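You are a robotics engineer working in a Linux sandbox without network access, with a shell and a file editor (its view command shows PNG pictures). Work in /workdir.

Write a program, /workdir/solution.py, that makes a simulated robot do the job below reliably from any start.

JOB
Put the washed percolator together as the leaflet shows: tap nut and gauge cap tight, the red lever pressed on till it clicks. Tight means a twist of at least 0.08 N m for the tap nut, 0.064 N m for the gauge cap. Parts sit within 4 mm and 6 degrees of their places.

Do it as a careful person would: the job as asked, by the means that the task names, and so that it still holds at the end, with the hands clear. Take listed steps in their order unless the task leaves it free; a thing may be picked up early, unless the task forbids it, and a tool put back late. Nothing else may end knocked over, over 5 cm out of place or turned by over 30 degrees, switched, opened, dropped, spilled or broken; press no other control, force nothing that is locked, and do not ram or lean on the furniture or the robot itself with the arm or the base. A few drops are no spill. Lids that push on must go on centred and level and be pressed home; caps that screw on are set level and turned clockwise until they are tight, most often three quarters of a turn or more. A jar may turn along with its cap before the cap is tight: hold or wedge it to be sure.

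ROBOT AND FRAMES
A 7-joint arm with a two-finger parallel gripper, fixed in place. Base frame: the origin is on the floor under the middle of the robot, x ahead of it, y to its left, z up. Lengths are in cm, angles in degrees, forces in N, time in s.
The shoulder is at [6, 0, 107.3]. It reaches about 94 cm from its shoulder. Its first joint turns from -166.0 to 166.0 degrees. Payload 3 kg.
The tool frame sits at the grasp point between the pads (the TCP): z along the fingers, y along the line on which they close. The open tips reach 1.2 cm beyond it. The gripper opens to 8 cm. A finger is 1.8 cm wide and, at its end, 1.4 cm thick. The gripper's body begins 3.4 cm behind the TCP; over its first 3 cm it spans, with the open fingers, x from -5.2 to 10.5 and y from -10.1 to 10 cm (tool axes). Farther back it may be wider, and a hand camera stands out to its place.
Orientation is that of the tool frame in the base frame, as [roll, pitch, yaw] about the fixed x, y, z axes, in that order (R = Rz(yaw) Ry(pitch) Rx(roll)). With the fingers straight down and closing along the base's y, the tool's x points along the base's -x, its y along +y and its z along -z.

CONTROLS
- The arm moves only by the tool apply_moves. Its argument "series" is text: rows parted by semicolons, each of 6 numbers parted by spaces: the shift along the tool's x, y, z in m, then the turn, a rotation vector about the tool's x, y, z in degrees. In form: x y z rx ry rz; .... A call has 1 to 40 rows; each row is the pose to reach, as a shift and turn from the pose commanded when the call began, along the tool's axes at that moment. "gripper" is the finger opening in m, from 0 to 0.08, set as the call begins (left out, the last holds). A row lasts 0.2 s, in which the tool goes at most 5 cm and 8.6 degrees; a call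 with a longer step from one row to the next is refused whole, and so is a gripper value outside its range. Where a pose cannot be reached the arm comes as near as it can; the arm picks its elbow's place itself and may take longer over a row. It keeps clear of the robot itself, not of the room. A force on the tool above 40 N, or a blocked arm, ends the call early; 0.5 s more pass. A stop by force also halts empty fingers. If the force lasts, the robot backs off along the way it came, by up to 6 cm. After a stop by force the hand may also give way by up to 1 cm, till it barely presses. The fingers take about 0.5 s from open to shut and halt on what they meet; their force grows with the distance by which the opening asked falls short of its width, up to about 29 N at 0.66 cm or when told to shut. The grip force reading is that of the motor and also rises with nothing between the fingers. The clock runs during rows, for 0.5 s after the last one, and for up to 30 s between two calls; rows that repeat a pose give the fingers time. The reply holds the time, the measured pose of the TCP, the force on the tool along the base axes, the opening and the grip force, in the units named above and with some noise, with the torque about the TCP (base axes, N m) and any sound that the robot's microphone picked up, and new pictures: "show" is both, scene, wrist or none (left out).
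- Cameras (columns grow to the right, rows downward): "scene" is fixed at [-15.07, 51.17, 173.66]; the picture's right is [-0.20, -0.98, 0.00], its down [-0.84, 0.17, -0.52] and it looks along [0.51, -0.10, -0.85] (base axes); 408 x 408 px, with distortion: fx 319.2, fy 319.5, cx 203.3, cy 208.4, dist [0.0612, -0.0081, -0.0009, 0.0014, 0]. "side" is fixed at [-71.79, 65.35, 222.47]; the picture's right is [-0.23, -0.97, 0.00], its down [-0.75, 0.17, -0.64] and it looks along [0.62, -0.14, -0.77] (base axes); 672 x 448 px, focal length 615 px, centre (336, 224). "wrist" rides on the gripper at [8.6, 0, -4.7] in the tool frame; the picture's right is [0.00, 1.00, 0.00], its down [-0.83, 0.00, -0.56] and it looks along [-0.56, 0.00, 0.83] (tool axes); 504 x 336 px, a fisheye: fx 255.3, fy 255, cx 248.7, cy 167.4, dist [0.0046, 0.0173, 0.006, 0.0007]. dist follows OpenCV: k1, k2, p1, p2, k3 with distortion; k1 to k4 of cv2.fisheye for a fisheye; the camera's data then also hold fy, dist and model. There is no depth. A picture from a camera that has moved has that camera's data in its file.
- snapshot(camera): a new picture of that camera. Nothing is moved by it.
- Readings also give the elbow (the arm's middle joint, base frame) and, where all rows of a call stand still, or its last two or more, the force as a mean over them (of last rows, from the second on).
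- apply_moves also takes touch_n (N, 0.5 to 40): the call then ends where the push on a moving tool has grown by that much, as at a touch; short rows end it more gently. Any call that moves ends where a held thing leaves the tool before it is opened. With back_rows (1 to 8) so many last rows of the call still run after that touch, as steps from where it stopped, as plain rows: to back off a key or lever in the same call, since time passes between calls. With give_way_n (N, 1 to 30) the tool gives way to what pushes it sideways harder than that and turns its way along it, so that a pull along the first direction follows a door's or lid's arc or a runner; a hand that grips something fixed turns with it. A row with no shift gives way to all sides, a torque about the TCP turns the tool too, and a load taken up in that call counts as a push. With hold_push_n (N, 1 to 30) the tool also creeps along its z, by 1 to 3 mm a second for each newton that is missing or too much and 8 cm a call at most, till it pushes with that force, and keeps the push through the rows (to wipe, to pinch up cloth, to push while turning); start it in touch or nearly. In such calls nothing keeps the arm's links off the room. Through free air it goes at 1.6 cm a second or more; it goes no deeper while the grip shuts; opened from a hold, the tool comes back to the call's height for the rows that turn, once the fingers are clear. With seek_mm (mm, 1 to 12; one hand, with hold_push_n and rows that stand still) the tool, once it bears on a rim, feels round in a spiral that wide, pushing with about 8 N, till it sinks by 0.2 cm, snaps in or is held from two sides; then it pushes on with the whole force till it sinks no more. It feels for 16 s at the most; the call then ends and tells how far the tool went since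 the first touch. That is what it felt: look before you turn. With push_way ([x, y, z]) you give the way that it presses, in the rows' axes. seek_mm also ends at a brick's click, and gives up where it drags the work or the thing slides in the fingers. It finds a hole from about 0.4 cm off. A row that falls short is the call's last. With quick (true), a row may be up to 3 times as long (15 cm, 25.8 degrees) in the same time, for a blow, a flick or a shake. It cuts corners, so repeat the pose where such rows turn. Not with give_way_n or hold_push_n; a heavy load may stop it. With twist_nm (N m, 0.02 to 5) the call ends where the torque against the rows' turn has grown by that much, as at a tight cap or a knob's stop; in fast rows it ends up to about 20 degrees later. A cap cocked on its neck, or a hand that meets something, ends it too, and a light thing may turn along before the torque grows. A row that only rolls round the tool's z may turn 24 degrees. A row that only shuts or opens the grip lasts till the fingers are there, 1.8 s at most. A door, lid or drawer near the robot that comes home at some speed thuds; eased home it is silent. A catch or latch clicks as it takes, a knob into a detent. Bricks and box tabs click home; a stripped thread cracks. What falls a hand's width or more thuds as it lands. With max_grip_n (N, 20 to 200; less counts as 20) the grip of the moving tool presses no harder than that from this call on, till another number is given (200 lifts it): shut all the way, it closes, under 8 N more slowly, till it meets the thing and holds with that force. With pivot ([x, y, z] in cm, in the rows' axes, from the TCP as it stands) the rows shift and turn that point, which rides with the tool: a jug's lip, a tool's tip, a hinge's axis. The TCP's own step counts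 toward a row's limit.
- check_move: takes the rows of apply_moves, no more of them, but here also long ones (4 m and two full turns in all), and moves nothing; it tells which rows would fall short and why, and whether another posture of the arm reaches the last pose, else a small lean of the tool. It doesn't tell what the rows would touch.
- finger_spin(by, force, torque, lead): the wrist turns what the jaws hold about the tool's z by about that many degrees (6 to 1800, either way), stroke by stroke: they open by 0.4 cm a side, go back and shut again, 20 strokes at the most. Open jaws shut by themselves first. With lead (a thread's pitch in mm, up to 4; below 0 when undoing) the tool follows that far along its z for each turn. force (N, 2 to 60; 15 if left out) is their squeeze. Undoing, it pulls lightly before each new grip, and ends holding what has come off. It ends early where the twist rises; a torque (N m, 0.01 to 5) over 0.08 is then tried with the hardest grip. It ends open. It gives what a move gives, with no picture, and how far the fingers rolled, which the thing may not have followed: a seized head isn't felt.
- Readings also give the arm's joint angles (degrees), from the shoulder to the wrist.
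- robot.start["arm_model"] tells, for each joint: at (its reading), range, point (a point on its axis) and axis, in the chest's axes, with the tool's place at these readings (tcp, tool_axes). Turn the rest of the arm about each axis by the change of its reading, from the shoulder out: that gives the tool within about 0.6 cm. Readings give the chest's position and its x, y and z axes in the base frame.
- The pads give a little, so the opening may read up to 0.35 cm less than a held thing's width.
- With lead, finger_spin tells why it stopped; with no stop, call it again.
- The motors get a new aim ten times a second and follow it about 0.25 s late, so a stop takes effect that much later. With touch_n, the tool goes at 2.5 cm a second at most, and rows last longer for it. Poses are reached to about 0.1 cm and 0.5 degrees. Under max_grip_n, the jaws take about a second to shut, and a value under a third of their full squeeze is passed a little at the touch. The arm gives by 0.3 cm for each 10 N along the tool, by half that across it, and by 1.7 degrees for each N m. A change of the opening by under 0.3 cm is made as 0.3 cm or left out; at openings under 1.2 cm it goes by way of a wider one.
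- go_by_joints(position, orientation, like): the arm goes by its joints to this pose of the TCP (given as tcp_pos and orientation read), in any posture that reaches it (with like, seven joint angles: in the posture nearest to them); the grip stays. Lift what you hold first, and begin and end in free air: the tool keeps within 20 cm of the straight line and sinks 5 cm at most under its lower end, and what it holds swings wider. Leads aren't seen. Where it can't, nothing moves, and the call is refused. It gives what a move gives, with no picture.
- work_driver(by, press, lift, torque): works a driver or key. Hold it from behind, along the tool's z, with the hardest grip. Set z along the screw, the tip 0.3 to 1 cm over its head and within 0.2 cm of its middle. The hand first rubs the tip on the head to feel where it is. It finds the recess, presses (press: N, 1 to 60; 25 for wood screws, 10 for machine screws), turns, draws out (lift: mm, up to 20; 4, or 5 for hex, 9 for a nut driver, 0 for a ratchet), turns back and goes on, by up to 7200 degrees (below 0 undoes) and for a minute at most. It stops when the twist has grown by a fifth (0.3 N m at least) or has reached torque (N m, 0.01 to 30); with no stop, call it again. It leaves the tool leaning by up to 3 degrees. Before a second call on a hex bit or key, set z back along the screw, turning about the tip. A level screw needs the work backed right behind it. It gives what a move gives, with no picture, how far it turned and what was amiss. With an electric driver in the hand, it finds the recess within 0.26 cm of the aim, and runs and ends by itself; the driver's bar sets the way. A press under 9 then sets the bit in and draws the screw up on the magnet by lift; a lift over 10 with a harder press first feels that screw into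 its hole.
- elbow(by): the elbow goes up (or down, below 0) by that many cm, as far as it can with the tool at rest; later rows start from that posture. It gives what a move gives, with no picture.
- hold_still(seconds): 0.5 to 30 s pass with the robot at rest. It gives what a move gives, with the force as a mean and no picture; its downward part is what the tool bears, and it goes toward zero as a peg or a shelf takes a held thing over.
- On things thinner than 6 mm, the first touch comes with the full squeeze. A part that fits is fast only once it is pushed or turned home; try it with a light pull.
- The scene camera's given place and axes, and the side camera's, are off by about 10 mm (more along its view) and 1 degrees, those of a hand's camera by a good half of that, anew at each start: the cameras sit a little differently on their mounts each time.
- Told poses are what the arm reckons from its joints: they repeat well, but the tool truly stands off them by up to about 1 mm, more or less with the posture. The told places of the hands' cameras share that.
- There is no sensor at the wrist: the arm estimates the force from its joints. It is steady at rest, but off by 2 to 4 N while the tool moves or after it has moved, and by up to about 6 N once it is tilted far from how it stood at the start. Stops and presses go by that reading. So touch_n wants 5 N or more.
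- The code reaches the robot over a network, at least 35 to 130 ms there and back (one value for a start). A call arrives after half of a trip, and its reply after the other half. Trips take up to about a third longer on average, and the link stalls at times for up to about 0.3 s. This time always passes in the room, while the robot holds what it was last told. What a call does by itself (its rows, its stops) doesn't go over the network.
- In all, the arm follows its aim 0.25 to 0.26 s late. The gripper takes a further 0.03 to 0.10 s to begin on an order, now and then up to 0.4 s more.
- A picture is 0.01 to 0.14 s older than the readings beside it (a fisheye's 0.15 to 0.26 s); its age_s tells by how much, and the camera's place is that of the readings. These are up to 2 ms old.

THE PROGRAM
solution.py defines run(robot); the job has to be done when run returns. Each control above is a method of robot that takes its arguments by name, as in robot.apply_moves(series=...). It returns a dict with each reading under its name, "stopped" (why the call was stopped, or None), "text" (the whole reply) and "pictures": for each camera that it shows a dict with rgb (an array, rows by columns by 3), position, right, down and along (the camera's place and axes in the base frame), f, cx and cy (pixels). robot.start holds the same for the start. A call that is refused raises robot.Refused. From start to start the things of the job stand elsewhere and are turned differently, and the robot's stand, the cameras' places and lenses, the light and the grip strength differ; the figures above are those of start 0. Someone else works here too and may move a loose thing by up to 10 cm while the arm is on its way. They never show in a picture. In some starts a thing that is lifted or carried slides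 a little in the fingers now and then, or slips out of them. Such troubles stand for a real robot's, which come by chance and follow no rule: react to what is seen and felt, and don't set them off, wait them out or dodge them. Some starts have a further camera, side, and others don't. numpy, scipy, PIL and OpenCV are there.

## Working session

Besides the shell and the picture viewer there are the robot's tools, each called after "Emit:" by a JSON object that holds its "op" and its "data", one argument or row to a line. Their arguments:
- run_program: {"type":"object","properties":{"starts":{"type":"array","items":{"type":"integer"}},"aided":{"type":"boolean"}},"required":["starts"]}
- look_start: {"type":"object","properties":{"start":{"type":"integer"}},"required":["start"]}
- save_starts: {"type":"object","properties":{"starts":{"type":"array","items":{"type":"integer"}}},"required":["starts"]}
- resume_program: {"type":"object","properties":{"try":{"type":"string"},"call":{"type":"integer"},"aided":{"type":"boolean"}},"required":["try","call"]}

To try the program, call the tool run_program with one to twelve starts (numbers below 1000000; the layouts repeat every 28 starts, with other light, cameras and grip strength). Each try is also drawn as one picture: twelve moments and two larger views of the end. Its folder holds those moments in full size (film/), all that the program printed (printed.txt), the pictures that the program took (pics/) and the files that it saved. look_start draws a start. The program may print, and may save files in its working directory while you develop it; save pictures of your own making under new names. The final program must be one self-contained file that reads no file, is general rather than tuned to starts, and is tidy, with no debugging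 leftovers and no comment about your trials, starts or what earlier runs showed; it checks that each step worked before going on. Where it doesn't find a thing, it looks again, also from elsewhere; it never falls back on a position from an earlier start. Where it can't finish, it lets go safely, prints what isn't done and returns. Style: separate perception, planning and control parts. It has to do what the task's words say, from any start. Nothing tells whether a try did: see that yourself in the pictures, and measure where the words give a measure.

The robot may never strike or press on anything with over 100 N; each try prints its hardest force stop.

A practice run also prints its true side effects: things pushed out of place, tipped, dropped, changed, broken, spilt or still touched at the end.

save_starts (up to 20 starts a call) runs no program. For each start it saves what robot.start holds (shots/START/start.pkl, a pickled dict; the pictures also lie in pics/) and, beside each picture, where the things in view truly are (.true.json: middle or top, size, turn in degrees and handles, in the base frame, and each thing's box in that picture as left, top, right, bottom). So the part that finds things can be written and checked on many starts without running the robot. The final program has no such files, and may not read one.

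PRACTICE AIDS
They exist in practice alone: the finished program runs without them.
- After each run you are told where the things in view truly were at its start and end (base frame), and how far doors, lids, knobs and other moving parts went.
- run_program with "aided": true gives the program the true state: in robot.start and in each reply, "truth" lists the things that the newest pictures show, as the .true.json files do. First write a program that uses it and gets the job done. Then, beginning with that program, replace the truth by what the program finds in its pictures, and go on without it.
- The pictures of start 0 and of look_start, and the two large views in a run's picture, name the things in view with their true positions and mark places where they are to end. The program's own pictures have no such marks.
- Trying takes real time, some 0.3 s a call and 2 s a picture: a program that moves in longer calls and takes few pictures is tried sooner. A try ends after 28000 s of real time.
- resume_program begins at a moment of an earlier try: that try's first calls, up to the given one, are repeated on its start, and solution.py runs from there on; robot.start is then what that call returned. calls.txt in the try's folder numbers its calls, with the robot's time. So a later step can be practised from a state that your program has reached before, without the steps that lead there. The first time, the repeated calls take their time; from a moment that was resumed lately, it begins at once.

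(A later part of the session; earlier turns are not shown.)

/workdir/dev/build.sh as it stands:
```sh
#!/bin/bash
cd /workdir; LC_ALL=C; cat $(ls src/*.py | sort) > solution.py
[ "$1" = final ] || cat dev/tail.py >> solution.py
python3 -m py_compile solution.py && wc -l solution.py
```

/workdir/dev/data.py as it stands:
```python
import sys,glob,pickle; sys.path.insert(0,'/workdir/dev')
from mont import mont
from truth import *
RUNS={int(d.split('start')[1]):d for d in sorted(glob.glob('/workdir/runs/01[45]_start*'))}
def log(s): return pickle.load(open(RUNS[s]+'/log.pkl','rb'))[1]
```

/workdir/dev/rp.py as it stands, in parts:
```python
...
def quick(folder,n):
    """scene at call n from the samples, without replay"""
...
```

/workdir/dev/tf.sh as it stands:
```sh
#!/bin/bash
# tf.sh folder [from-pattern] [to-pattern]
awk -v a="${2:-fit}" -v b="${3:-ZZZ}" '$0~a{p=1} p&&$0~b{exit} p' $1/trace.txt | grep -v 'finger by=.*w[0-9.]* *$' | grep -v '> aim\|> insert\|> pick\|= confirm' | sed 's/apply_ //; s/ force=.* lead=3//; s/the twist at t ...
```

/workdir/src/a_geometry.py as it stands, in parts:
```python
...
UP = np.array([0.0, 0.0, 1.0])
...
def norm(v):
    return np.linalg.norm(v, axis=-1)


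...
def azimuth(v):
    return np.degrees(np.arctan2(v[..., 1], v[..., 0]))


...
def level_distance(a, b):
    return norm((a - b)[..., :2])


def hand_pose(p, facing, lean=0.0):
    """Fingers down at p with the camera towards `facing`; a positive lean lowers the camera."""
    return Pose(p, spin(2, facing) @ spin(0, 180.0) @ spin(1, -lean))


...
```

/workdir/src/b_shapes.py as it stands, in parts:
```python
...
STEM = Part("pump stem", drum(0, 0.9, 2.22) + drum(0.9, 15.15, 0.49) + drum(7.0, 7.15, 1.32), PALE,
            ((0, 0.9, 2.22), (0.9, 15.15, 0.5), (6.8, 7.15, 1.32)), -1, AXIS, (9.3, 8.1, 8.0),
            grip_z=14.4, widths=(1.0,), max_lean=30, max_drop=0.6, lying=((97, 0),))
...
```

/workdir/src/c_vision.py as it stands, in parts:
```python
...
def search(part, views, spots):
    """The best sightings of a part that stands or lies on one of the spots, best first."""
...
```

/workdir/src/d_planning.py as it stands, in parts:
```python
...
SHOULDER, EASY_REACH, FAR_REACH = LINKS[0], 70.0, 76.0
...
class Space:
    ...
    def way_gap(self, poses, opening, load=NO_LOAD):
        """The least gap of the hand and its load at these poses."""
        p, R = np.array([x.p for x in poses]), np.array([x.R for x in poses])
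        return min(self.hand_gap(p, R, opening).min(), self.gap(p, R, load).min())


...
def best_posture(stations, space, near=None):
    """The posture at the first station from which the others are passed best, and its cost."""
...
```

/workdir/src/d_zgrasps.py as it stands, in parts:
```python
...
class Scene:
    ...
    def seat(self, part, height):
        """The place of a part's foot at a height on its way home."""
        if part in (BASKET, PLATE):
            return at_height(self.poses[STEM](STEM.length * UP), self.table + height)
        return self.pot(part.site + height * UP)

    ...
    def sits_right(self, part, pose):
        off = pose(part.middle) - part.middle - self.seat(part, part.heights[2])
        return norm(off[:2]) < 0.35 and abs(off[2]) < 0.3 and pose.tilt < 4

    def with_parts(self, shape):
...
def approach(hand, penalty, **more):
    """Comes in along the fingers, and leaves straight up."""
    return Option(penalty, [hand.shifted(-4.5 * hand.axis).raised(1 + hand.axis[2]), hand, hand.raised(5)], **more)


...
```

```bash
cd /workdir; for f in runs/023* runs/025*; do echo "$f: $(grep -v '^$' $f/printed.txt | tr '\n' '|' | cut -c1-260)"; done; cat dev/inject.py dev/bi.sh
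```

```text
runs/023_start12: tap lever: the tap lever is no longer where it was|pump stem: a part slipped out of the fingers|The percolator is put together.|
runs/023_start15: tap lever: a part slipped out of the fingers|The percolator is put together.|
runs/023_start16: pump stem: there is no way to take it|pump stem: there is no way to take it|pump stem: there is no way to take it|pump stem: there is no way to take it|pump stem: there is no way to take it|pump stem: there is no way to take it|pump stem: there is no way to ta
runs/023_start17: spreader plate: a part slipped out of the fingers|spreader plate: a part slipped out of the fingers|The percolator is put together.|
runs/023_start18: pump stem: a part slipped out of the fingers|spreader plate: a part slipped out of the fingers|The percolator is put together.|
runs/023_start2: The percolator is put together.|
runs/023_start21: sight tube: it does not sit right|spreader plate: a part slipped out of the fingers|The percolator is put together.|
runs/023_start23: The percolator is put together.|
runs/023_start25: sight tube: it does not sit right|spreader plate: a part slipped out of the fingers|The percolator is put together.|
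runs/023_start26: sight tube: there is no free way to the place|sight tube: there is no free way to the place|sight tube: there is no free way to the place|sight tube: there is no free way to the place|sight tube: there is no free way to the place|sight tube: there is no free w
runs/025_start26: pump stem: a part slipped out of the fingers|pump stem: the pump stem was not found|pump stem: the pump stem was not found|pump stem: the pump stem was not found|pump stem: the pump stem was not found|pump stem: the pump stem was not found|pump stem: the pump 
runs/025_start28: sight tube: a part slipped out of the fingers|pump stem: a part slipped out of the fingers|pump stem: the pump stem was not found|pump stem: the pump stem was not found|pump stem: the pump stem was not found|pump stem: the pump stem was not found|pump stem: th
runs/025_start29: The percolator is put together.|
runs/025_start31: The percolator is put together.|
runs/025_start32: The percolator is put together.|
runs/025_start33: pump stem: a part slipped out of the fingers|pump stem: there is no way to take it|pump stem: there is no way to take it|pump stem: there is no way to take it|pump stem: there is no way to take it|pump stem: there is no way to take it|pump stem: there is no wa
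runs/025_start34: The percolator is put together.|
runs/025_start35: The percolator is put together.|
runs/025_start38: The percolator is put together.|
runs/025_start44: The percolator is put together.|
runs/025_start47: tap nut: the fingers met something on the way to it|pump stem: a part slipped out of the fingers|The percolator is put together.|
runs/025_start55: The percolator is put together.|


# ---------------------------------------------------------------- dev: injected drops
import os
_rng=np.random.default_rng(int.from_bytes(os.urandom(4),'little')); _inj={}
_ROWS={PLUNGER:62,NUT:62,LEVER:55,TUBE:60,CAP:62,STEM:70,BASKET:62,PLATE:62,LID:58}
_rows=Arm.rows
def _r(s,poses,**o):
    part=_S['job'].scene.held
    if part and part.name in INJECT and not o:
        left=_inj.setdefault(part,int(_rng.integers(3,_ROWS[part])))
        if 0<=left<len(poses):
            _inj[part]=-1
            if left: _rows(s,poses[:left])
            _w('INJECT',part.name,_pp(s.pose@_S['job'].grip),'#%d'%_S['robot'].n)
            _rows(s,poses[left:left+3],gripper=(s.width+1)/100); _rows(s,[s.pose],gripper=0)
            raise Trouble('injected drop')
        if left>0: _inj[part]=left-len(poses)
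    return _rows(s,poses,**o)
Arm.rows=_r
ATTEMPTS=3
_fit=Job.fit
def _f2(s,part):
    try: _fit(s,part)
    except Trouble as e:
        _w('FAILED',part.name,_tr(part))
        if s.scene.held or part in(STEM,): raise
        s.scene.poses.setdefault(part,Pose([0,0,0]))
Job.fit=_f2
#!/bin/bash
cd /workdir; dev/build.sh; echo "INJECT='$1'" >> solution.py; cat dev/inject.py >> solution.py; python3 -m py_compile solution.py
```

```bash
cd /workdir; dev/tf.sh runs/023_start21 'fit sight' 'fit gauge'; echo; dev/tf.sh runs/023_start25 'fit sight' 'fit gauge'; echo; dev/tf.sh runs/025_start33 'fit pump' | head -30
```

```text
> fit sight tube #194
= search sight tube 2v q0.78 [12.71 22.86 0.76] t0.2 y135 truth [12.7 22.7] z0.8 t0
= plan_transfer 0.2 [12.67 22.82 16.76] t179.8 y45 1.1 [9.55 9.55 25.80] t180.0 y-123
#199 510s g=0.024 [15.41 19.17 22.75] F [-0 1 -1] w2.45 
#205 519s t=8 [12.66 22.89 16.74] F [-0 -1 -1] w2.45 
#206 520s g=0 [12.67 22.90 16.74] F [-0 -1 -1] w1.12 
= sight_held q0.90 [0.09 -0.01 15.95] lean -0.2 side 0.0 was [0.10 0.00 15.98] lean -0.2 side 0.0 dz-0.02 t0/0
= sight_held q0.81 [0.13 -0.01 15.98] lean -0.4 side 0.1 was [0.09 -0.01 15.95] lean -0.2 side 0.0 dz-0.02 t0/0
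= seat_shift [0.00 -0.01 0.00]
#215 539s t=8 [9.52 9.55 26.31] F [0 -0 -1] w1.12 
#216 540s t=8 [9.54 9.58 25.88] F [-0 -0 1] w1.12 
#217 542s g=0.0232 [9.51 9.56 25.76] F [-0 -0 -1] w2.33 
= follow_pot [0.01 0.00 -0.00] t0.0 y0
= search_seat sight tube 2v q0.73 [9.17 9.32 9.56] t1.4 y-0 truth [9.4 9.4] z9.6 t0
!! attempt it does not sit right
> recover  #222
= follow_pot [0.01 0.01 -0.00] t0.0 y-0
= search_seat sight tube 2v q0.69 [9.16 9.30 9.57] t1.3 y0 truth [9.4 9.4] z9.6 t0
= plan_transfer 5.7 [9.66 9.41 26.28] t157.3 y153 0.6 [9.71 9.45 26.51] t158.0 y150
#228 567s g=0.024 [13.07 6.67 39.79] F [-1 1 -0] w2.33 
#234 575s t=8 [9.74 9.61 26.34] F [-3 2 -1] w2.33 
#235 576s g=0 [9.70 9.53 26.34] F [-3 3 -1] w1.07 
= sight_held q0.63 [6.19 -0.13 15.64] lean -22.3 side 0.5 was [6.04 0.00 15.65] lean -21.9 side 0.0 dz-0.03 t1/1
= sight_held q0.81 [6.18 -0.36 15.61] lean -22.3 side 1.2 was [6.19 -0.13 15.64] lean -22.3 side 0.5 dz-0.05 t1/1
= seat_shift [0.07 0.01 0.00]
#241 593s t=8 [9.61 9.44 26.77] F [-2 1 -1] w1.07 
#242 594s t=8 [9.61 9.42 26.62] F [-1 0 -1] w1.07 
#243 595s g=0.0227 [9.61 9.42 26.62] F [-1 0 -1] w2.27 
= follow_pot [0.00 0.00 -0.00] t0.0 y0
= search_seat sight tube 2v q0.69 [9.50 9.56 9.52] t0.2 y-0 truth [9.4 9.4] z9.6 t0

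> fit sight tube #143
= search sight tube 2v q0.77 [14.57 23.71 0.78] t0.1 y178 truth [14.6 23.7] z0.8 t0
= plan_transfer 0.4 [14.56 23.68 16.78] t179.9 y65 1.1 [9.55 9.55 25.80] t180.0 y-165
#148 399s g=0.024 [15.79 19.09 23.36] F [-1 -1 -0] w2.44 
#154 408s t=8 [14.50 23.73 16.84] F [-0 1 0] w2.44 
#155 409s g=0 [14.50 23.73 16.84] F [-0 1 1] w1.10 
= sight_held q0.87 [0.01 0.03 16.04] lean 0.0 side 0.0 was [0.04 -0.00 16.05] lean -0.1 side 0.0 dz-0.02 t0/0
= sight_held q0.80 [0.01 0.00 16.05] lean 0.0 side 0.1 was [0.01 0.03 16.04] lean 0.0 side 0.0 dz-0.05 t0/0
= seat_shift [-0.00 0.03 -0.00]
#164 430s t=8 [9.54 9.55 26.04] F [0 1 -0] w1.10 
#165 431s t=8 [9.56 9.56 25.90] F [0 1 -0] w1.10 
#166 432s g=0.023 [9.56 9.56 25.90] F [0 1 0] w2.31 
= follow_pot [0.00 0.01 -0.00] t0.0 y-0
= search_seat sight tube 2v q0.64 [9.18 9.40 9.54] t1.2 y-0 truth [9.5 9.5] z9.6 t0
!! attempt it does not sit right
> recover  #171
= follow_pot [-0.01 0.01 0.00] t0.0 y-0
= search_seat sight tube 2v q0.70 [9.14 9.43 9.57] t1.4 y0 truth [9.6 9.5] z9.6 t0
= plan_transfer 5.6 [9.46 9.64 26.28] t158.5 y-63 0.6 [9.50 9.73 26.51] t158.0 y-75
#177 453s g=0.024 [12.01 5.73 40.42] F [-1 0 1] w2.31 
#183 462s t=8 [9.44 9.65 26.30] F [-0 2 -0] w2.31 
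#184 463s g=0 [9.44 9.66 26.31] F [-0 2 0] w1.10 
= sight_held q0.45 [-6.16 -0.15 15.58] lean 22.2 side 0.4 was [-6.12 -0.00 15.57] lean 22.1 side 0.0 dz-0.05 t0/1
= sight_held q0.60 [-6.11 -0.30 15.55] lean 22.1 side 1.0 was [-6.16 -0.15 15.58] lean 22.2 side 0.4 dz-0.05 t1/0
= seat_shift [-0.02 -0.04 0.00]
#193 482s t=8 [9.55 9.72 27.06] F [0 1 1] w1.10 
#194 483s t=8 [9.56 9.70 26.55] F [2 1 0] w1.10 
#195 484s g=0.023 [9.57 9.68 26.54] F [-1 2 1] w2.29 
= follow_pot [0.00 -0.02 -0.00] t0.0 y0
= search_seat sight tube 2v q0.69 [9.33 9.53 9.55] t0.6 y-0 truth [9.6 9.6] z9.6 t0

> fit pump stem #253
= search pump stem 2v q0.67 [-20.30 31.06 0.01] t0.2 y134 truth [-20.2 30.9] z0.0 t0
= plan_transfer 3.8 [-20.30 31.10 14.41] t158.1 y150 1.2 [-0.00 0.00 22.50] t158.0 y165
#258 754s g=0.022 [-17.30 25.73 19.15] F [-1 -2 -2] w2.25 
#264 769s t=8 [-20.20 31.02 14.43] F [-1 -0 -0] w2.25 
#265 770s g=0 [-20.19 31.04 14.44] F [-1 0 -0] w0.94 
= sight_held q0.74 [-5.47 0.01 13.32] lean 22.4 side 0.0 was [-5.45 0.00 13.36] lean 22.3 side 0.0 dz0.00 t0/0
#268 776s [-17.46 29.87 27.89] F [-0 2 -2] w0.00 stopped in row 5: the held thing left the tool; the commanded pose is 
!! aim a part slipped out of the fingers
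!! attempt a part slipped out of the fingers
> recover  #268
= search pump stem 2v q0.54 [-21.14 33.18 2.35] t96.2 y126 truth [-25.6 39.3] z-2.5 t97
= search pump stem 2v q0.52 [-21.49 33.14 2.20] t96.5 y126 truth [-25.6 39.3] z-2.5 t97
= search pump stem 2v q0.51 [-21.29 33.24 1.93] t95.6 y126 truth [-25.6 39.3] z-2.5 t97
= search pump stem 2v q0.55 [-21.29 33.29 2.34] t97.1 y127 truth [-25.6 39.3] z-2.5 t97
= search pump stem 2v q0.23 [28.95 -9.61 0.61] t0.7 y134 truth [-25.6 39.3] z-2.5 t97
= search pump stem 2v q0.29 [25.21 -21.23 2.15] t97.2 y8 truth [-25.6 39.3] z-2.5 t97
#297 875s go_by_ [-6.18 40.21 23.42] F [-1 1 -0] w0.00 
= search pump stem 3v q0.56 [-21.17 33.21 2.37] t96.7 y126 truth [-25.6 39.3] z-2.5 t97
= search pump stem 2v q0.54 [-21.27 33.23 2.33] t96.8 y126 truth [-25.6 39.3] z-2.5 t97
= search pump stem 3v q0.61 [-21.18 33.25 2.24] t95.7 y126 truth [-25.6 39.3] z-2.5 t97
= search pump stem 2v q0.56 [-21.42 33.26 2.27] t96.9 y126 truth [-25.6 39.3] z-2.5 t97
= plan_transfer none
> rearrange pump stem #315
= tray_spots 8
= plan_transfer none
= plan_transfer none
!! rearrange there is no way to take it
!! attempt there is no way to take it
> recover  #319
```

```bash
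cd /workdir; dev/build.sh final; cat dev/v0.py; cat > dev/t10.py <<'EOF'
exec(open('/workdir/dev/rp.py').read())
job=quick('runs/025_start33',315); sc=job.scene
pose=sc.poses[STEM]; print('foot',pose.p,'top',pose(15*UP),'dist',level_distance(pose.p,SHOULDER),azimuth(pose.p-SHOULDER),azimuth(pose.axis))
space=sc.space(without=STEM)
for z in (0.45,3,5,7):
    pt=pose(z*UP); out=[]
    for lean in (0,15,25,35,45,55,65):
        for flip in (0,1):
            h=hand_pose(pt,azimuth(pose.axis)+180*flip,lean*(1 if flip else -1))
            o=approach(h,0)
            q,c=best_posture(o.stations,space)
            if np.isfinite(c): out.append((lean,flip,round(c,1),round(space.way_gap(o.stations,5.6),1)))
    print(z,out)
EOF
timeout 500 python3 dev/t10.py
```

```text
1751 solution.py
import os; os.environ['OMP_NUM_THREADS']=os.environ['OPENBLAS_NUM_THREADS']='1'
import sys,time,pickle,glob; sys.path.insert(0,'/workdir/dev')
for f in sorted(glob.glob('/workdir/src/*.py')): exec(compile(open(f).read(),f,'exec'))
from data import *
np.set_printoptions(precision=2,suppress=True,linewidth=200)
def views(s,tags=None,cal=Calibration()):
    o=[]
    for tag,pic,tr,p,R,w in log(s):
        if tags and tag not in tags: continue
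        v=View(pic,Pose(p,R),w,cal); v.tag=tag; v.truth={t['name']:t for t in tr}; v.raw=pic['rgb']; o.append(v)
    return o
def true_pot(s):
    P=truth(s)['percolator']; t=P['yaw']-90
    return Pose(at_height(np.array(P['centre'])-4.4*heading(t),74),spin(2,t))
def calibrated(s,tags=None):
    cp,cR,g,p,R=pickle.load(open('/workdir/dev/cal.pkl','rb'))[s]
    return views(s,tags,Calibration(Pose(cp,cR),g)),Pose(p,R)
def overlay(v,items,centre=None,half=None,size=300,gain=1.,mask=False):
    im=np.clip(v.rgb,0,255).astype(np.uint8)
    if mask: im[v.depth.repeat(3,0).repeat(3,1)[:336,:504]<50]//=2
    if centre is None: M=np.array([[size/336,0,0],[0,size/336,0.]]); dims=(int(size*1.5),size)
    else:
        q=v.camera.inverse()(centre); c=v.lens(q); k=size/(2*half*255/norm(q)); M=np.array([[k,0,size/2-k*c[0]],[0,k,size/2-k*c[1]]]); dims=(size,size)
    im=cv2.warpAffine(im,M,dims,flags=cv2.INTER_CUBIC); im=(255*(im/255.)**(1/gain)).astype(np.uint8)
    for shape,pose in items:
        rel=v.camera.inverse()@pose; e=shape.outline(rel.inverse().p); px,seen=v.sees(e['point'],rel)
        for u,ok in zip(px@M[:,:2].T+M[:,2],seen):
            if abs(u).max()<1e4: cv2.circle(im,(int(u[0]*8),int(u[1]*8)),5,(0,255,0) if ok else (255,0,255),-1,cv2.LINE_AA,3)
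    return im
def section(v,pose,rmax,z0,z1,px=60,gain=1.):
    s=unit(np.cross(pose.axis,v.camera.p-pose.p)); r=np.arange(-rmax,rmax,1/px); z=np.arange(z1,z0,-1/px)
    q=v.lens(v.camera.inverse()(pose.p+r[None,:,None]*s+z[:,None,None]*pose.axis)).astype(np.float32)
    im=cv2.remap(np.clip(v.rgb,0,255).astype(np.uint8),q,None,cv2.INTER_CUBIC); im=(255*(im/255.)**(1/gain)).astype(np.uint8)
    for k in range(int(np.ceil(z0)),int(z1)+1):
        y=int((z1-k)*px); cv2.putText(im,str(k),(0,y),0,.4,(255,255,0))
        for j in np.arange(-int(rmax),int(rmax)+.1,.5): cv2.circle(im,(int((j+rmax)*px),y),1,(0,255,0),-1)
    return im
foot [88.89 31.32 76.2 ] top [103.63  29.22  74.41] dist 88.61213718785932 20.70127090367416 -8.108650032985615
0.45 []
3 []
5 []
7 []
```

```bash
cd /workdir; python3 - <<'EOF'
p='src/d_zgrasps.py'; s=open(p).read()
old='''        off = pose(part.middle) - part.middle - self.seat(part, part.heights[2])
        return norm(off[:2]) < 0.35 and abs(off[2]) < 0.3 and pose.tilt < 4
'''
new='''        """Whether a part is home; on the tap and the gauge, which guide it, its height tells most."""
        off = pose(part.middle) - part.middle - self.seat(part, part.heights[2])
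        return norm(off[:2]) < (0.5 if part.site.any() else 0.35) and abs(off[2]) < 0.3 and pose.tilt < 4
'''
assert old in s
open(p,'w').write(s.replace(old,new))
EOF
dev/bi.sh "pump stem,sight tube"
```

```text
1850 solution.py
```

Emit:
{"op": "run_program", "data": {
  "starts": [0,1,3,5,7,9,11,13],
  "aided": true
}}

```text
start 0: the program ran to its end; ended at 995 s after 404 calls; force stops 0; side effects: none; picture: runs/032_start0/film.png
truly, at the start (base frame, cm): percolator middle [48.0, 37.4, 86.3], turned -45.0 degrees; tap plunger middle [5.5, 53.4, 77.2], turned -120.0 degrees; sight tube middle [55.0, 12.6, 83.1], turned -44.0 degrees; pump stem middle [88.4, 32.8, 81.6], turned 115.0 degrees; filter basket middle [69.5, 23.3, 77.3], turned -44.0 degrees; spreader plate middle [66.6, 4.9, 75.8], turned -44.0 degrees; percolator lid middle [26.9, 60.1, 77.4], turned -40.0 degrees; tap nut middle [12.2, 52.9, 75.7], turned -81.0 degrees; tap lever middle [20.3, 47.2, 75.8], turned 4.0 degrees; gauge cap middle [23.3, 44.1, 76.3], turned -27.0 degrees
truly, at the end (base frame, cm): percolator middle [48.0, 37.2, 86.3], turned -45.0 degrees; tap plunger middle [38.7, 27.9, 85.8], turned -105.0 degrees; sight tube middle [51.0, 26.9, 91.9], turned 2.0 degrees; pump stem middle [51.0, 40.3, 89.6], turned 109.0 degrees; filter basket middle [51.0, 40.3, 91.7], turned 2.0 degrees; spreader plate middle [51.0, 40.3, 95.2], turned 15.0 degrees; percolator lid middle [51.0, 40.4, 100.4], turned -55.0 degrees; tap nut middle [38.7, 28.0, 86.1], turned 4.0 degrees; tap lever middle [38.7, 27.9, 89.4], turned -45.0 degrees; gauge cap middle [51.0, 26.8, 99.2], turned -45.0 degrees
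tap lever: the tap lever is no longer where it was
pump stem: a part slipped out of the fingers
The percolator is put together.

start 1: the program ran to its end; ended at 842 s after 293 calls; force stops 0; side effects: none; picture: runs/032_start1/film.png
truly, at the start (base frame, cm): percolator middle [48.0, 37.4, 86.3], turned -45.0 degrees; tap plunger middle [9.5, 50.1, 77.2], turned -18.0 degrees; sight tube middle [54.4, 13.4, 83.1], turned -43.0 degrees; pump stem middle [85.6, 34.4, 81.6], turned -139.0 degrees; filter basket middle [68.7, 24.4, 77.3], turned -43.0 degrees; spreader plate middle [66.1, 5.9, 75.8], turned -43.0 degrees; percolator lid middle [27.1, 60.4, 77.4], turned -40.0 degrees; tap nut middle [14.1, 50.4, 75.7], turned -40.0 degrees; tap lever middle [19.4, 46.0, 77.1], turned -40.0 degrees; gauge cap middle [25.2, 42.8, 76.3], turned 89.0 degrees; blue parts tray middle [24.1, 56.7, 74.5], turned -40.0 degrees
truly, at the end (base frame, cm): percolator middle [48.0, 37.3, 86.3], turned -45.0 degrees; tap plunger middle [38.6, 28.1, 85.8], turned 12.0 degrees; sight tube middle [51.0, 26.9, 91.9], turned -49.0 degrees; pump stem middle [83.4, 46.3, 75.4], turned 136.0 degrees; filter basket middle [68.7, 24.4, 77.3], turned -43.0 degrees; spreader plate middle [66.1, 5.9, 75.8], turned -43.0 degrees; percolator lid middle [27.1, 60.4, 77.4], turned -40.0 degrees; tap nut middle [38.6, 28.1, 86.1], turned 44.0 degrees; tap lever middle [38.6, 28.1, 89.4], turned -45.0 degrees; gauge cap middle [51.0, 26.9, 99.2], turned 89.0 degrees; blue parts tray middle [24.1, 56.7, 74.5], turned -40.0 degrees
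sight tube: injected drop
pump stem: injected drop
pump stem: there is no way to take it
pump stem: there is no way to take it
Stopped: the pump stem could not be fitted. Not done: pump stem, filter basket, spreader plate, percolator lid

start 3: the program ran to its end; ended at 1086 s after 408 calls; force stops 0; side effects: none; picture: runs/032_start3/film.png
truly, at the start (base frame, cm): percolator middle [52.4, 2.1, 86.3], turned -90.0 degrees; tap plunger middle [36.7, 38.5, 76.4], turned -156.0 degrees; sight tube middle [45.4, -24.2, 83.1], turned -80.0 degrees; pump stem middle [67.9, -39.4, 82.4], turned 97.0 degrees; filter basket middle [63.5, -24.1, 77.3], turned -80.0 degrees; spreader plate middle [50.2, -37.3, 75.8], turned -80.0 degrees; percolator lid middle [58.0, 36.4, 77.5], turned 84.0 degrees; tap nut middle [42.2, 33.7, 75.7], turned -75.0 degrees; tap lever middle [35.5, 44.9, 74.9], turned -179.0 degrees; gauge cap middle [41.2, 24.7, 76.3], turned -171.0 degrees; teal parts tray middle [56.7, -30.9, 75.9], turned -80.0 degrees
truly, at the end (base frame, cm): percolator middle [52.3, 2.0, 86.3], turned -90.0 degrees; tap plunger middle [39.1, 2.0, 85.8], turned -140.0 degrees; sight tube middle [47.1, -7.5, 91.9], turned -51.0 degrees; pump stem middle [56.5, 2.0, 89.6], turned -144.0 degrees; filter basket middle [56.5, 1.9, 91.7], turned -65.0 degrees; spreader plate middle [56.5, 2.0, 95.2], turned -20.0 degrees; percolator lid middle [56.6, 2.1, 100.4], turned 55.0 degrees; tap nut middle [39.1, 2.0, 86.1], turned 9.0 degrees; tap lever middle [39.1, 2.0, 89.4], turned 90.0 degrees; gauge cap middle [47.0, -7.6, 99.2], turned 146.0 degrees
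pump stem: injected drop
The percolator is put together.

start 5: the program ran to its end; ended at 1011 s after 401 calls; force stops 0; side effects: none; picture: runs/032_start5/film.png
truly, at the start (base frame, cm): percolator middle [47.2, 36.4, 86.3], turned -45.0 degrees; tap plunger middle [5.0, 54.1, 76.4], turned -35.0 degrees; sight tube middle [55.2, 14.1, 83.1], turned -45.0 degrees; pump stem middle [86.4, 32.1, 81.6], turned -42.0 degrees; filter basket middle [69.9, 24.6, 77.3], turned -45.0 degrees; spreader plate middle [66.6, 6.2, 75.8], turned -45.0 degrees; percolator lid middle [29.2, 61.0, 77.4], turned -45.0 degrees; tap nut middle [15.3, 52.3, 75.7], turned -45.0 degrees; tap lever middle [8.1, 58.3, 76.1], turned -45.0 degrees; gauge cap middle [26.4, 41.9, 76.3], turned -64.0 degrees; blue parts tray middle [25.8, 57.6, 74.5], turned -45.0 degrees
truly, at the end (base frame, cm): percolator middle [47.1, 36.2, 86.3], turned -45.0 degrees; tap plunger middle [37.9, 26.8, 85.8], turned -51.0 degrees; sight tube middle [50.3, 25.8, 91.9], turned -15.0 degrees; pump stem middle [50.2, 39.3, 89.6], turned -12.0 degrees; filter basket middle [50.3, 39.3, 91.7], turned -14.0 degrees; spreader plate middle [50.2, 39.3, 95.2], turned 1.0 degrees; percolator lid middle [50.1, 39.4, 100.4], turned -59.0 degrees; tap nut middle [37.9, 26.8, 86.1], turned 40.0 degrees; tap lever middle [37.9, 26.8, 89.4], turned -44.0 degrees; gauge cap middle [50.3, 25.8, 99.2], turned -91.0 degrees
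sight tube: injected drop
The percolator is put together.

start 7: the program ran to its end; ended at 1024 s after 401 calls; force stops 0; side effects: none; picture: runs/032_start7/film.png
truly, at the start (base frame, cm): percolator middle [44.5, 33.9, 86.3], turned -45.0 degrees; tap plunger middle [5.1, 47.2, 76.4], turned 10.0 degrees; sight tube middle [53.8, 11.4, 83.1], turned -45.0 degrees; pump stem middle [79.2, 10.0, 82.4], turned 71.0 degrees; filter basket middle [68.4, 21.9, 77.3], turned -45.0 degrees; spreader plate middle [65.3, 3.5, 75.8], turned -45.0 degrees; percolator lid middle [22.1, 60.4, 77.4], turned 41.0 degrees; tap nut middle [8.1, 53.3, 75.7], turned -55.0 degrees; tap lever middle [11.1, 46.8, 75.7], turned 1.0 degrees; gauge cap middle [15.7, 42.3, 76.3], turned -55.0 degrees; teal parts tray middle [66.9, 12.5, 75.9], turned -45.0 degrees
truly, at the end (base frame, cm): percolator middle [44.6, 33.5, 86.3], turned -45.0 degrees; tap plunger middle [35.3, 24.2, 85.8], turned 26.0 degrees; sight tube middle [47.7, 23.2, 91.9], turned -30.0 degrees; pump stem middle [47.5, 36.7, 89.6], turned 116.0 degrees; filter basket middle [47.6, 36.7, 91.7], turned -30.0 degrees; spreader plate middle [47.5, 36.7, 95.2], turned 1.0 degrees; percolator lid middle [47.5, 36.7, 100.4], turned 11.0 degrees; tap nut middle [35.3, 24.2, 86.1], turned 29.0 degrees; tap lever middle [35.3, 24.2, 89.4], turned -43.0 degrees; gauge cap middle [47.7, 23.1, 99.2], turned -102.0 degrees
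pump stem: injected drop
filter basket: the filter basket is no longer where it was
The percolator is put together.

start 9: the program ran to its end; ended at 1032 s after 346 calls; force stops 0; side effects: none; picture: runs/032_start9/film.png
truly, at the start (base frame, cm): percolator middle [70.4, 7.5, 86.3], turned -90.0 degrees; tap plunger middle [52.0, 33.9, 76.4], turned -37.0 degrees; sight tube middle [59.7, -14.5, 83.1], turned -92.0 degrees; pump stem middle [77.0, -33.7, 82.4], turned 18.0 degrees; filter basket middle [77.4, -18.0, 77.3], turned -92.0 degrees; spreader plate middle [61.8, -28.2, 75.8], turned -92.0 degrees; percolator lid middle [75.2, 39.3, 77.5], turned 83.0 degrees; tap nut middle [57.8, 41.2, 75.7], turned -90.0 degrees; tap lever middle [50.3, 25.4, 74.9], turned 176.0 degrees; gauge cap middle [59.4, 26.1, 76.3], turned 26.0 degrees; teal parts tray middle [69.4, -23.3, 75.9], turned -92.0 degrees
truly, at the end (base frame, cm): percolator middle [70.3, 7.4, 86.3], turned -90.0 degrees; tap plunger middle [57.2, 7.4, 85.8], turned 23.0 degrees; sight tube middle [65.2, -2.1, 91.9], turned -77.0 degrees; pump stem middle [81.7, 5.8, 89.6], turned 167.0 degrees; filter basket middle [77.4, -18.0, 77.3], turned -92.0 degrees; spreader plate middle [61.8, -28.2, 75.8], turned -92.0 degrees; percolator lid middle [75.2, 39.3, 77.4], turned 83.0 degrees; tap nut middle [57.2, 7.5, 86.1], turned -6.0 degrees; tap lever middle [57.2, 7.4, 89.4], turned -90.0 degrees; gauge cap middle [65.1, -2.1, 99.2], turned 12.0 degrees; blue parts tray middle [69.0, 37.5, 74.5], turned -90.0 degrees
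pump stem: injected drop
pump stem: a part slipped out of the fingers
pump stem: the pump stem was not found
Stopped: the pump stem could not be fitted. Not done: pump stem, filter basket, spreader plate, percolator lid

start 11: the program ran to its end; ended at 957 s after 357 calls; force stops 0; side effects: none; picture: runs/032_start11/film.png
truly, at the start (base frame, cm): percolator middle [47.4, 36.5, 86.3], turned -45.0 degrees; tap plunger middle [6.0, 57.4, 77.2], turned 83.0 degrees; sight tube middle [56.5, 12.4, 83.1], turned -45.0 degrees; pump stem middle [81.2, 43.8, 81.6], turned 53.0 degrees; filter basket middle [71.3, 22.8, 77.3], turned -45.0 degrees; spreader plate middle [67.9, 4.4, 75.8], turned -45.0 degrees; percolator lid middle [27.2, 61.2, 77.4], turned -52.0 degrees; tap nut middle [12.4, 54.2, 75.7], turned -52.0 degrees; tap lever middle [10.0, 60.7, 75.8], turned 19.0 degrees; gauge cap middle [18.1, 43.7, 76.3], turned 117.0 degrees; blue parts tray middle [23.4, 58.2, 74.5], turned -52.0 degrees
truly, at the end (base frame, cm): percolator middle [47.5, 36.2, 86.3], turned -44.0 degrees; tap plunger middle [38.3, 26.9, 85.8], turned 98.0 degrees; sight tube middle [50.6, 25.9, 91.9], turned 1.0 degrees; pump stem middle [50.6, 39.3, 89.6], turned 53.0 degrees; filter basket middle [50.6, 39.3, 91.7], turned 1.0 degrees; spreader plate middle [50.5, 39.3, 95.2], turned 46.0 degrees; percolator lid middle [50.5, 39.4, 100.4], turned 24.0 degrees; tap nut middle [38.2, 26.9, 86.1], turned -12.0 degrees; tap lever middle [38.3, 26.9, 89.4], turned -44.0 degrees; gauge cap middle [50.6, 25.8, 99.2], turned 89.0 degrees
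The percolator is put together.

start 13: the program ran to its end; ended at 1218 s after 384 calls; force stops 0; side effects: none; picture: runs/032_start13/film.png
truly, at the start (base frame, cm): percolator middle [50.2, 40.7, 86.3], turned -44.0 degrees; tap plunger middle [12.3, 63.0, 77.3], turned 98.0 degrees; sight tube middle [59.0, 17.9, 83.1], turned -49.0 degrees; pump stem middle [88.0, 18.6, 82.4], turned 80.0 degrees; filter basket middle [74.4, 27.4, 77.3], turned -49.0 degrees; spreader plate middle [70.0, 9.3, 75.8], turned -49.0 degrees; percolator lid middle [32.4, 66.2, 77.4], turned -44.0 degrees; tap nut middle [18.5, 57.3, 75.7], turned -44.0 degrees; tap lever middle [16.9, 50.0, 75.7], turned -134.0 degrees; gauge cap middle [28.1, 48.0, 76.3], turned -44.0 degrees; blue parts tray middle [29.0, 62.8, 74.5], turned -44.0 degrees
truly, at the end (base frame, cm): percolator middle [50.2, 40.5, 86.3], turned -45.0 degrees; tap plunger middle [40.9, 31.2, 85.8], turned 114.0 degrees; sight tube middle [53.2, 30.1, 91.9], turned 30.0 degrees; pump stem middle [69.4, 28.1, 79.6], turned 74.0 degrees; filter basket middle [74.4, 27.3, 77.3], turned -49.0 degrees; spreader plate middle [70.0, 9.3, 75.8], turned -49.0 degrees; percolator lid middle [32.4, 66.2, 77.4], turned -44.0 degrees; tap nut middle [40.8, 31.2, 86.1], turned 11.0 degrees; tap lever middle [40.9, 31.2, 89.4], turned -45.0 degrees; gauge cap middle [53.2, 30.0, 99.2], turned -74.0 degrees; blue parts tray middle [29.0, 62.8, 74.5], turned -44.0 degrees
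sight tube: injected drop
pump stem: injected drop
pump stem: the pump stem was not found
pump stem: the pump stem was not found
Stopped: the pump stem could not be fitted. Not done: pump stem, filter basket, spreader plate, percolator lid
```

```bash
cd /workdir; grep -H INJECT runs/032*/trace.txt | cut -c1-140; for s in 1 9 13; do echo == $s; dev/tf.sh runs/032_start$s 'INJECT pump' | head -42; done
```

```text
runs/032_start1/trace.txt:   INJECT sight tube [12.87 15.77 16.69] t0.2 y172 #155
runs/032_start1/trace.txt:   INJECT pump stem [-11.66 21.46 26.62] t0.2 y165 #243
runs/032_start13/trace.txt:   INJECT sight tube [13.45 20.27 27.65] t0.4 y166 #204
runs/032_start13/trace.txt:   INJECT pump stem [-0.27 33.43 26.58] t0.4 y119 #298
runs/032_start3/trace.txt:   INJECT pump stem [-11.24 41.52 5.39] t0.1 y150 #290
runs/032_start5/trace.txt:   INJECT sight tube [14.53 21.40 5.72] t0.3 y90 #218
runs/032_start7/trace.txt:   INJECT pump stem [-3.48 41.34 5.82] t0.2 y135 #268
runs/032_start9/trace.txt:   INJECT pump stem [0.17 -0.09 26.47] t0.2 y-90 #270
== 1
INJECT pump stem [-11.66 21.46 26.62] t0.2 y165 #243
#244 698s g=0.0195 [-7.46 11.56 40.84] F [1 1 0] w1.95  heard: thud
#245 698s g=0 [-7.53 11.53 40.88] F [-0 2 0] w0.00 
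!! aim injected drop
!! attempt injected drop
> recover  #245
= search pump stem 2v q0.42 [-1.32 22.32 2.68] t98.4 y154 truth [-27.0 18.7] z-2.2 t97
= search pump stem 2v q0.43 [-19.47 19.12 2.53] t97.0 y-176 truth [-27.0 18.7] z-2.2 t97
= search pump stem 2v q0.31 [26.84 8.47 3.32] t94.5 y3 truth [-27.0 18.7] z-2.2 t97
= search pump stem 2v q0.38 [-11.66 -20.88 1.85] t93.2 y-100 truth [-27.0 18.7] z-2.2 t97
= search pump stem 3v q0.34 [-2.50 21.75 3.39] t99.1 y135 truth [-27.0 18.7] z-2.2 t97
= search pump stem 3v q0.57 [-19.59 19.16 2.38] t96.5 y-176 truth [-27.0 18.7] z-2.2 t97
= search pump stem 2v q0.55 [-19.52 19.14 2.33] t96.8 y-177 truth [-27.0 18.7] z-2.2 t97
= plan_transfer none
> rearrange pump stem #278
= tray_spots 8
= plan_transfer none
= plan_transfer none
!! rearrange there is no way to take it
!! attempt there is no way to take it
> recover  #282
= search pump stem 2v q0.56 [-19.54 19.12 2.31] t96.7 y-177 truth [-27.0 18.7] z-2.2 t97
= plan_transfer none
> rearrange pump stem #287
= tray_spots 8
= plan_transfer none
= plan_transfer none
!! rearrange there is no way to take it
!! attempt there is no way to take it
> recover  #291
!! fit the pump stem could not be fitted
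FAILED pump stem  truth [-27.0 18.7] z-2.2 t97
> recover  #292
cpu 120
== 9
INJECT pump stem [0.17 -0.09 26.47] t0.2 y-90 #270
#271 794s g=0.0195 [0.03 0.01 35.24] F [2 -1 0] w1.95  heard: thud
#272 795s g=0 [0.04 -0.01 35.24] F [2 -1 1] w0.00 
!! insert injected drop
!! attempt injected drop
> recover  #272
= follow_pot [0.04 -0.04 0.00] t0.0 y0
= search_seat pump stem 2v q0.66 [1.21 -0.29 9.61] t45.7 y165 truth [-4.2 1.2] z7.5 t45
= plan_transfer none
> rearrange pump stem #277
= tray_spots 8
= plan_transfer 1.0 [-8.01 2.19 21.10] t176.0 y165 0.9 [15.82 -25.19 15.65] t130.3 y-120
#282 821s g=0.016 [15.39 -31.03 27.61] F [3 -1 0] w1.60 
#288 832s t=8 [-8.04 2.26 21.19] F [-0 -1 3] w1.60 
#289 833s g=0 [-8.04 2.26 21.19] F [-0 -1 5] w0.85 
#290 834s [-6.64 1.90 26.06] F [1 -1 -0] w0.00 stopped in row 7: the held thing left the tool; the commanded pose is 
!! pick a part slipped out of the fingers
!! rearrange a part slipped out of the fingers
!! attempt a part slipped out of the fingers
> recover  #290
= follow_pot [-0.01 0.01 0.00] t0.0 y-0
= search_seat pump stem 2v q0.39 [0.01 0.10 7.74] t0.9 y0 truth [-7.1 1.8] z8.0 t0
= search pump stem 2v q0.04 [-9.11 16.74 0.74] t0.7 y180 truth [-7.1 1.8] z8.0 t0
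= search pump stem 2v q0.45 [-4.76 26.75 2.01] t97.7 y-109 truth [-7.1 1.8] z8.0 t0
= search pump stem 2v q0.30 [-2.73 26.72 3.19] t97.8 y-122 truth [-7.1 1.8] z8.0 t0
#309 888s go_by_ [22.94 8.27 27.33] F [0 -2 1] w0.00 
= search pump stem 2v q0.23 [29.46 14.78 -0.11] t0.5 y180 truth [-7.1 1.8] z8.0 t0
= search pump stem 2v q0.22 [2.23 -45.10 2.53] t98.4 y175 truth [-7.1 1.8] z8.0 t0
#323 940s go_by_ [-6.17 -2.31 27.26] F [1 -2 0] w0.00 
= search pump stem 3v q0.24 [-2.39 -4.93 0.60] t83.9 y-75 truth [-7.1 1.8] z8.0 t0
= search pump stem 3v q0.43 [-2.78 24.21 2.29] t96.4 y159 truth [-7.1 1.8] z8.0 t0
= search pump stem 3v q0.25 [29.32 -9.26 3.64] t106.9 y-98 truth [-7.1 1.8] z8.0 t0
= search pump stem 3v q0.24 [28.47 -15.54 0.18] t0.9 y180 truth [-7.1 1.8] z8.0 t0
!! attempt the pump stem was not found
> recover  #344
!! fit the pump stem could not be fitted
FAILED pump stem  truth [-7.1 1.8] z8.0 t0
> recover  #345
cpu 156
== 13
INJECT pump stem [-0.27 33.43 26.58] t0.4 y119 #298
#299 826s g=0.0195 [-2.43 21.94 40.97] F [-0 1 -2] w1.94  heard: thud
#300 827s g=0 [-2.43 21.93 41.01] F [-0 1 -1] w0.00 
!! aim injected drop
!! attempt injected drop
> recover  #300
= search pump stem 2v q0.41 [-2.55 22.26 2.72] t92.5 y-105 truth [-0.5 22.4] z0.2 t70
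= search pump stem 2v q0.38 [-3.15 26.53 2.28] t96.1 y-88 truth [-0.5 22.4] z0.2 t70
= search pump stem 2v q0.23 [25.95 8.81 2.02] t96.4 y4 truth [-0.5 22.4] z0.2 t70
= search pump stem 2v q0.26 [-3.88 -31.77 2.34] t98.3 y-137 truth [-0.5 22.4] z0.2 t70
= search pump stem 3v q0.38 [0.84 26.93 3.25] t97.9 y42 truth [-0.5 22.4] z0.2 t70
= search pump stem 3v q0.37 [-2.68 28.51 2.61] t98.5 y-179 truth [-0.5 22.4] z0.2 t70
= search pump stem 3v q0.22 [28.50 -18.44 2.66] t100.0 y92 truth [-0.5 22.4] z0.2 t70
= search pump stem 3v q0.24 [-18.14 -30.71 2.68] t96.7 y38 truth [-0.5 22.4] z0.2 t70
!! attempt the pump stem was not found
> recover  #341
= search pump stem 2v q0.38 [-1.81 29.23 3.17] t97.2 y142 truth [-0.5 22.4] z0.2 t70
= search pump stem 2v q0.39 [-2.03 29.18 2.69] t100.0 y153 truth [-0.5 22.4] z0.2 t70
= search pump stem 2v q0.22 [26.32 -22.31 0.95] t87.6 y89 truth [-0.5 22.4] z0.2 t70
= search pump stem 2v q0.27 [-3.84 -31.70 2.47] t98.1 y-138 truth [-0.5 22.4] z0.2 t70
= search pump stem 3v q0.33 [-3.20 26.84 2.24] t99.6 y152 truth [-0.5 22.4] z0.2 t70
= search pump stem 3v q0.40 [-2.72 28.76 2.91] t97.4 y-177 truth [-0.5 22.4] z0.2 t70
= search pump stem 3v q0.21 [28.37 -18.41 2.56] t99.8 y91 truth [-0.5 22.4] z0.2 t70
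= search pump stem 3v q0.24 [-18.22 -30.69 2.58] t94.1 y36 truth [-0.5 22.4] z0.2 t70
!! attempt the pump stem was not found
> recover  #382
!! fit the pump stem could not be fitted
FAILED pump stem  truth [-0.5 22.4] z0.2 t70
> recover  #383
cpu 358
```

```bash
cd /workdir; cat > dev/t11.py <<'EOF'
import glob,re,os
for f in sorted(glob.glob('runs/0[12]*/trace.txt')+glob.glob('runs/03*/trace.txt')):
    L=open(f).read().split('\n'); part=None; out=[]; tg=None
    for l in L:
        m=re.search(r'> fit (.*) #',l)
        if m: part=m.group(1).split()[-1]
        m=re.search(r'#\d+ (\d+)s apply_ gripper=0 (\[.*?\])',l)
        if m: tg=int(m.group(1)); pg=m.group(2)
        m=re.search(r'sight_held q(\S+) \[(.*?)\] lean (\S+) .* was \[(.*?)\] lean (\S+).* dz(\S+)',l)
        if m:
            a=[float(x) for x in m.group(2).split()]; b=[float(x) for x in m.group(4).split()]
            d=sum((x-y)**2 for x,y in zip(a,b))**.5
            if d>0.35: out.append('slide %s %.1f'%(part,d))
        m=re.search(r'#\d+ (\d+)s \S+ .*?(\[.*?\]).*left the tool',l)
        if m: out.append('OUT %s +%ds z%s'%(part,int(m.group(1))-tg,m.group(2).split()[-1][:-1]))
    if out: print(f.split('/')[1],'; '.join(out))
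EOF
python3 dev/t11.py
```

```text
017_start14 OUT lever +2s z9.44
018_start0 OUT None +4s z16.09
018_start14 OUT None +5s z18.18
019_start19 OUT None +1s z19.56
020_start22 OUT lid +4s z20.51
020_start8 OUT stem +10s z29.07
021_start10 OUT lever +7s z14.54; slide lever 0.9; OUT plate +1s z6.13
022_start15 slide plunger 1.3; slide lever 3.9; OUT lever +2s z9.34
022_start18 slide stem 2.0
022_start2 slide lever 0.4; slide lid 1.3
023_start12 OUT stem +1s z20.28
023_start15 OUT lever +6s z6.30
023_start17 OUT plate +2s z7.21; OUT plate +5s z27.52
023_start18 OUT stem +11s z24.88; OUT plate +5s z20.44
023_start21 OUT plate +2s z7.64
023_start25 OUT plate +6s z31.04
025_start26 slide stem 1.7; OUT stem +10s z25.83
025_start28 slide lever 0.4; OUT tube +2s z21.77; OUT stem +10s z27.62
025_start33 OUT stem +6s z27.89
025_start47 OUT stem +1s z19.14
031_start26 OUT stem +12s z19.31
032_start0 OUT stem +2s z19.22; slide plate 0.7
032_start5 slide lever 0.7
032_start9 OUT stem +1s z26.06
```

```bash
cd /workdir; for r in 022_start18 025_start26 022_start15 022_start2 021_start10 032_start0 032_start5 025_start28; do echo == $r; python3 - <<EOF
import re
for l in open('runs/$r/trace.txt'):
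    m=re.search(r'sight_held q(\S+) \[(.*?)\] lean (\S+) .* was \[(.*?)\] lean (\S+).* dz(\S+)',l)
    if m:
        a=[float(x) for x in m.group(2).split()]; b=[float(x) for x in m.group(4).split()]
        if sum((x-y)**2 for x,y in zip(a,b))**.5>0.35: print(l.strip()[:150])
EOF
done; dev/tf.sh runs/025_start26 'fit pump' | head -14; dev/tf.sh runs/025_start28 'fit pump' | head -14
```

```text
== 022_start18
= sight_held q0.76 [-6.30 0.05 15.11] lean 22.7 side 0.1 was [-5.49 0.07 13.31] lean 22.5 side -0.0 dz-0.12 t0/0
== 025_start26
= sight_held q0.73 [2.84 0.03 15.83] lean -9.8 side 0.0 was [2.53 0.00 14.17] lean -9.8 side 0.0 dz0.03 t0/0
== 022_start15
= sight_held q0.71 [1.51 0.01 4.18] lean -23.8 side -0.0 was [2.57 0.02 3.37] lean -44.9 side -0.0 dz0.20 t17/21
= sight_held q0.48 [-1.84 0.02 4.40] lean -12.5 side -0.0 was [1.84 0.00 3.03] lean -42.3 side 0.0 dz0.21 t35/60
== 022_start2
= sight_held q0.45 [0.79 0.03 0.18] lean -90.7 side 0.0 was [0.78 0.00 0.54] lean -90.7 side 0.0 dz0.47 t91/91
= sight_held q0.65 [-0.07 0.03 5.63] lean 0.1 side -0.5 was [-0.05 0.04 4.29] lean 0.1 side -0.3 dz0.11 t1/0
== 021_start10
= sight_held q0.55 [-1.20 0.01 1.26] lean 60.9 side -0.0 was [-0.80 0.00 0.45] lean 81.3 side 0.0 dz-0.17 t99/60
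== 032_start0
= sight_held q0.81 [-0.00 0.14 2.47] lean 0.3 side 0.1 was [-0.01 0.11 1.79] lean 0.3 side 0.2 dz-0.04 t0/0
== 032_start5
= sight_held q0.51 [-0.07 0.02 0.50] lean 66.8 side 0.0 was [-0.78 -0.00 0.59] lean 82.8 side 0.0 dz0.19 t83/67
== 025_start28
= sight_held q0.46 [0.79 0.02 -0.01] lean -89.3 side 0.0 was [0.80 0.00 0.36] lean -89.3 side 0.0 dz0.46 t91/89
> fit pump stem #249
= search pump stem 2v q0.71 [-13.01 30.34 0.03] t0.1 y135 truth [-13.0 30.3] z0.0 t0
= plan_transfer 1.5 [-13.00 30.33 14.43] t170.0 y150 0.7 [0.00 0.00 22.50] t170.0 y135
#254 714s g=0.022 [-10.62 25.39 23.18] F [-0 0 -0] w2.20 
#260 725s t=8 [-13.10 30.31 14.42] F [-1 1 -1] w2.20 
#261 726s g=0 [-13.09 30.31 14.39] F [-0 1 -1] w0.96 
= sight_held q0.73 [2.84 0.03 15.83] lean -9.8 side 0.0 was [2.53 0.00 14.17] lean -9.8 side 0.0 dz0.03 t0/0
= sight_held q0.62 [2.85 0.08 15.81] lean -9.9 side -0.1 was [2.84 0.03 15.83] lean -9.8 side 0.0 dz-0.00 t0/0
#266 736s [-0.15 0.12 25.83] F [1 1 -2] w0.00 stopped in row 9: the held thing left the tool; the commanded pose is 
!! insert a part slipped out of the fingers
!! attempt a part slipped out of the fingers
> recover  #266
= follow_pot [0.00 -0.02 0.00] t0.0 y0
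= search_seat pump stem 2v q0.33 [-0.29 -0.73 8.77] t0.7 y-0 truth [-1.4 -4.5] z7.3 t38
> fit pump stem #281
= search pump stem 2v q0.56 [-21.12 31.75 -0.02] t0.2 y135 truth [-21.2 31.6] z0.0 t0
= plan_transfer 5.9 [-21.15 31.70 14.38] t150.0 y165 2.4 [0.00 0.00 23.10] t150.0 y150
#286 773s g=0.022 [-18.63 25.81 18.28] F [-1 -2 -0] w2.20 
#288 780s go_by_ [-18.99 31.07 18.40] F [-2 -1 0] w2.20 
#294 789s t=8 [-21.06 31.71 14.41] F [-2 -1 -1] w2.20 
#295 790s g=0 [-21.12 31.77 14.49] F [-1 -1 0] w0.95 
= sight_held q0.76 [-7.14 -0.01 12.51] lean 30.0 side 0.1 was [-7.12 -0.00 12.55] lean 29.9 side 0.0 dz-0.02 t0/0
= sight_held q0.77 [-7.12 0.01 12.47] lean 30.0 side 0.1 was [-7.14 -0.01 12.51] lean 30.0 side 0.1 dz0.06 t0/0
#300 800s [0.01 -0.00 27.62] F [-1 0 0] w0.00 stopped in row 7: the held thing left the tool; the commanded pose is  heard: thud
!! insert a part slipped out of the fingers
!! attempt a part slipped out of the fingers
> recover  #300
= follow_pot [0.03 0.01 -0.00] t0.0 y-0
```

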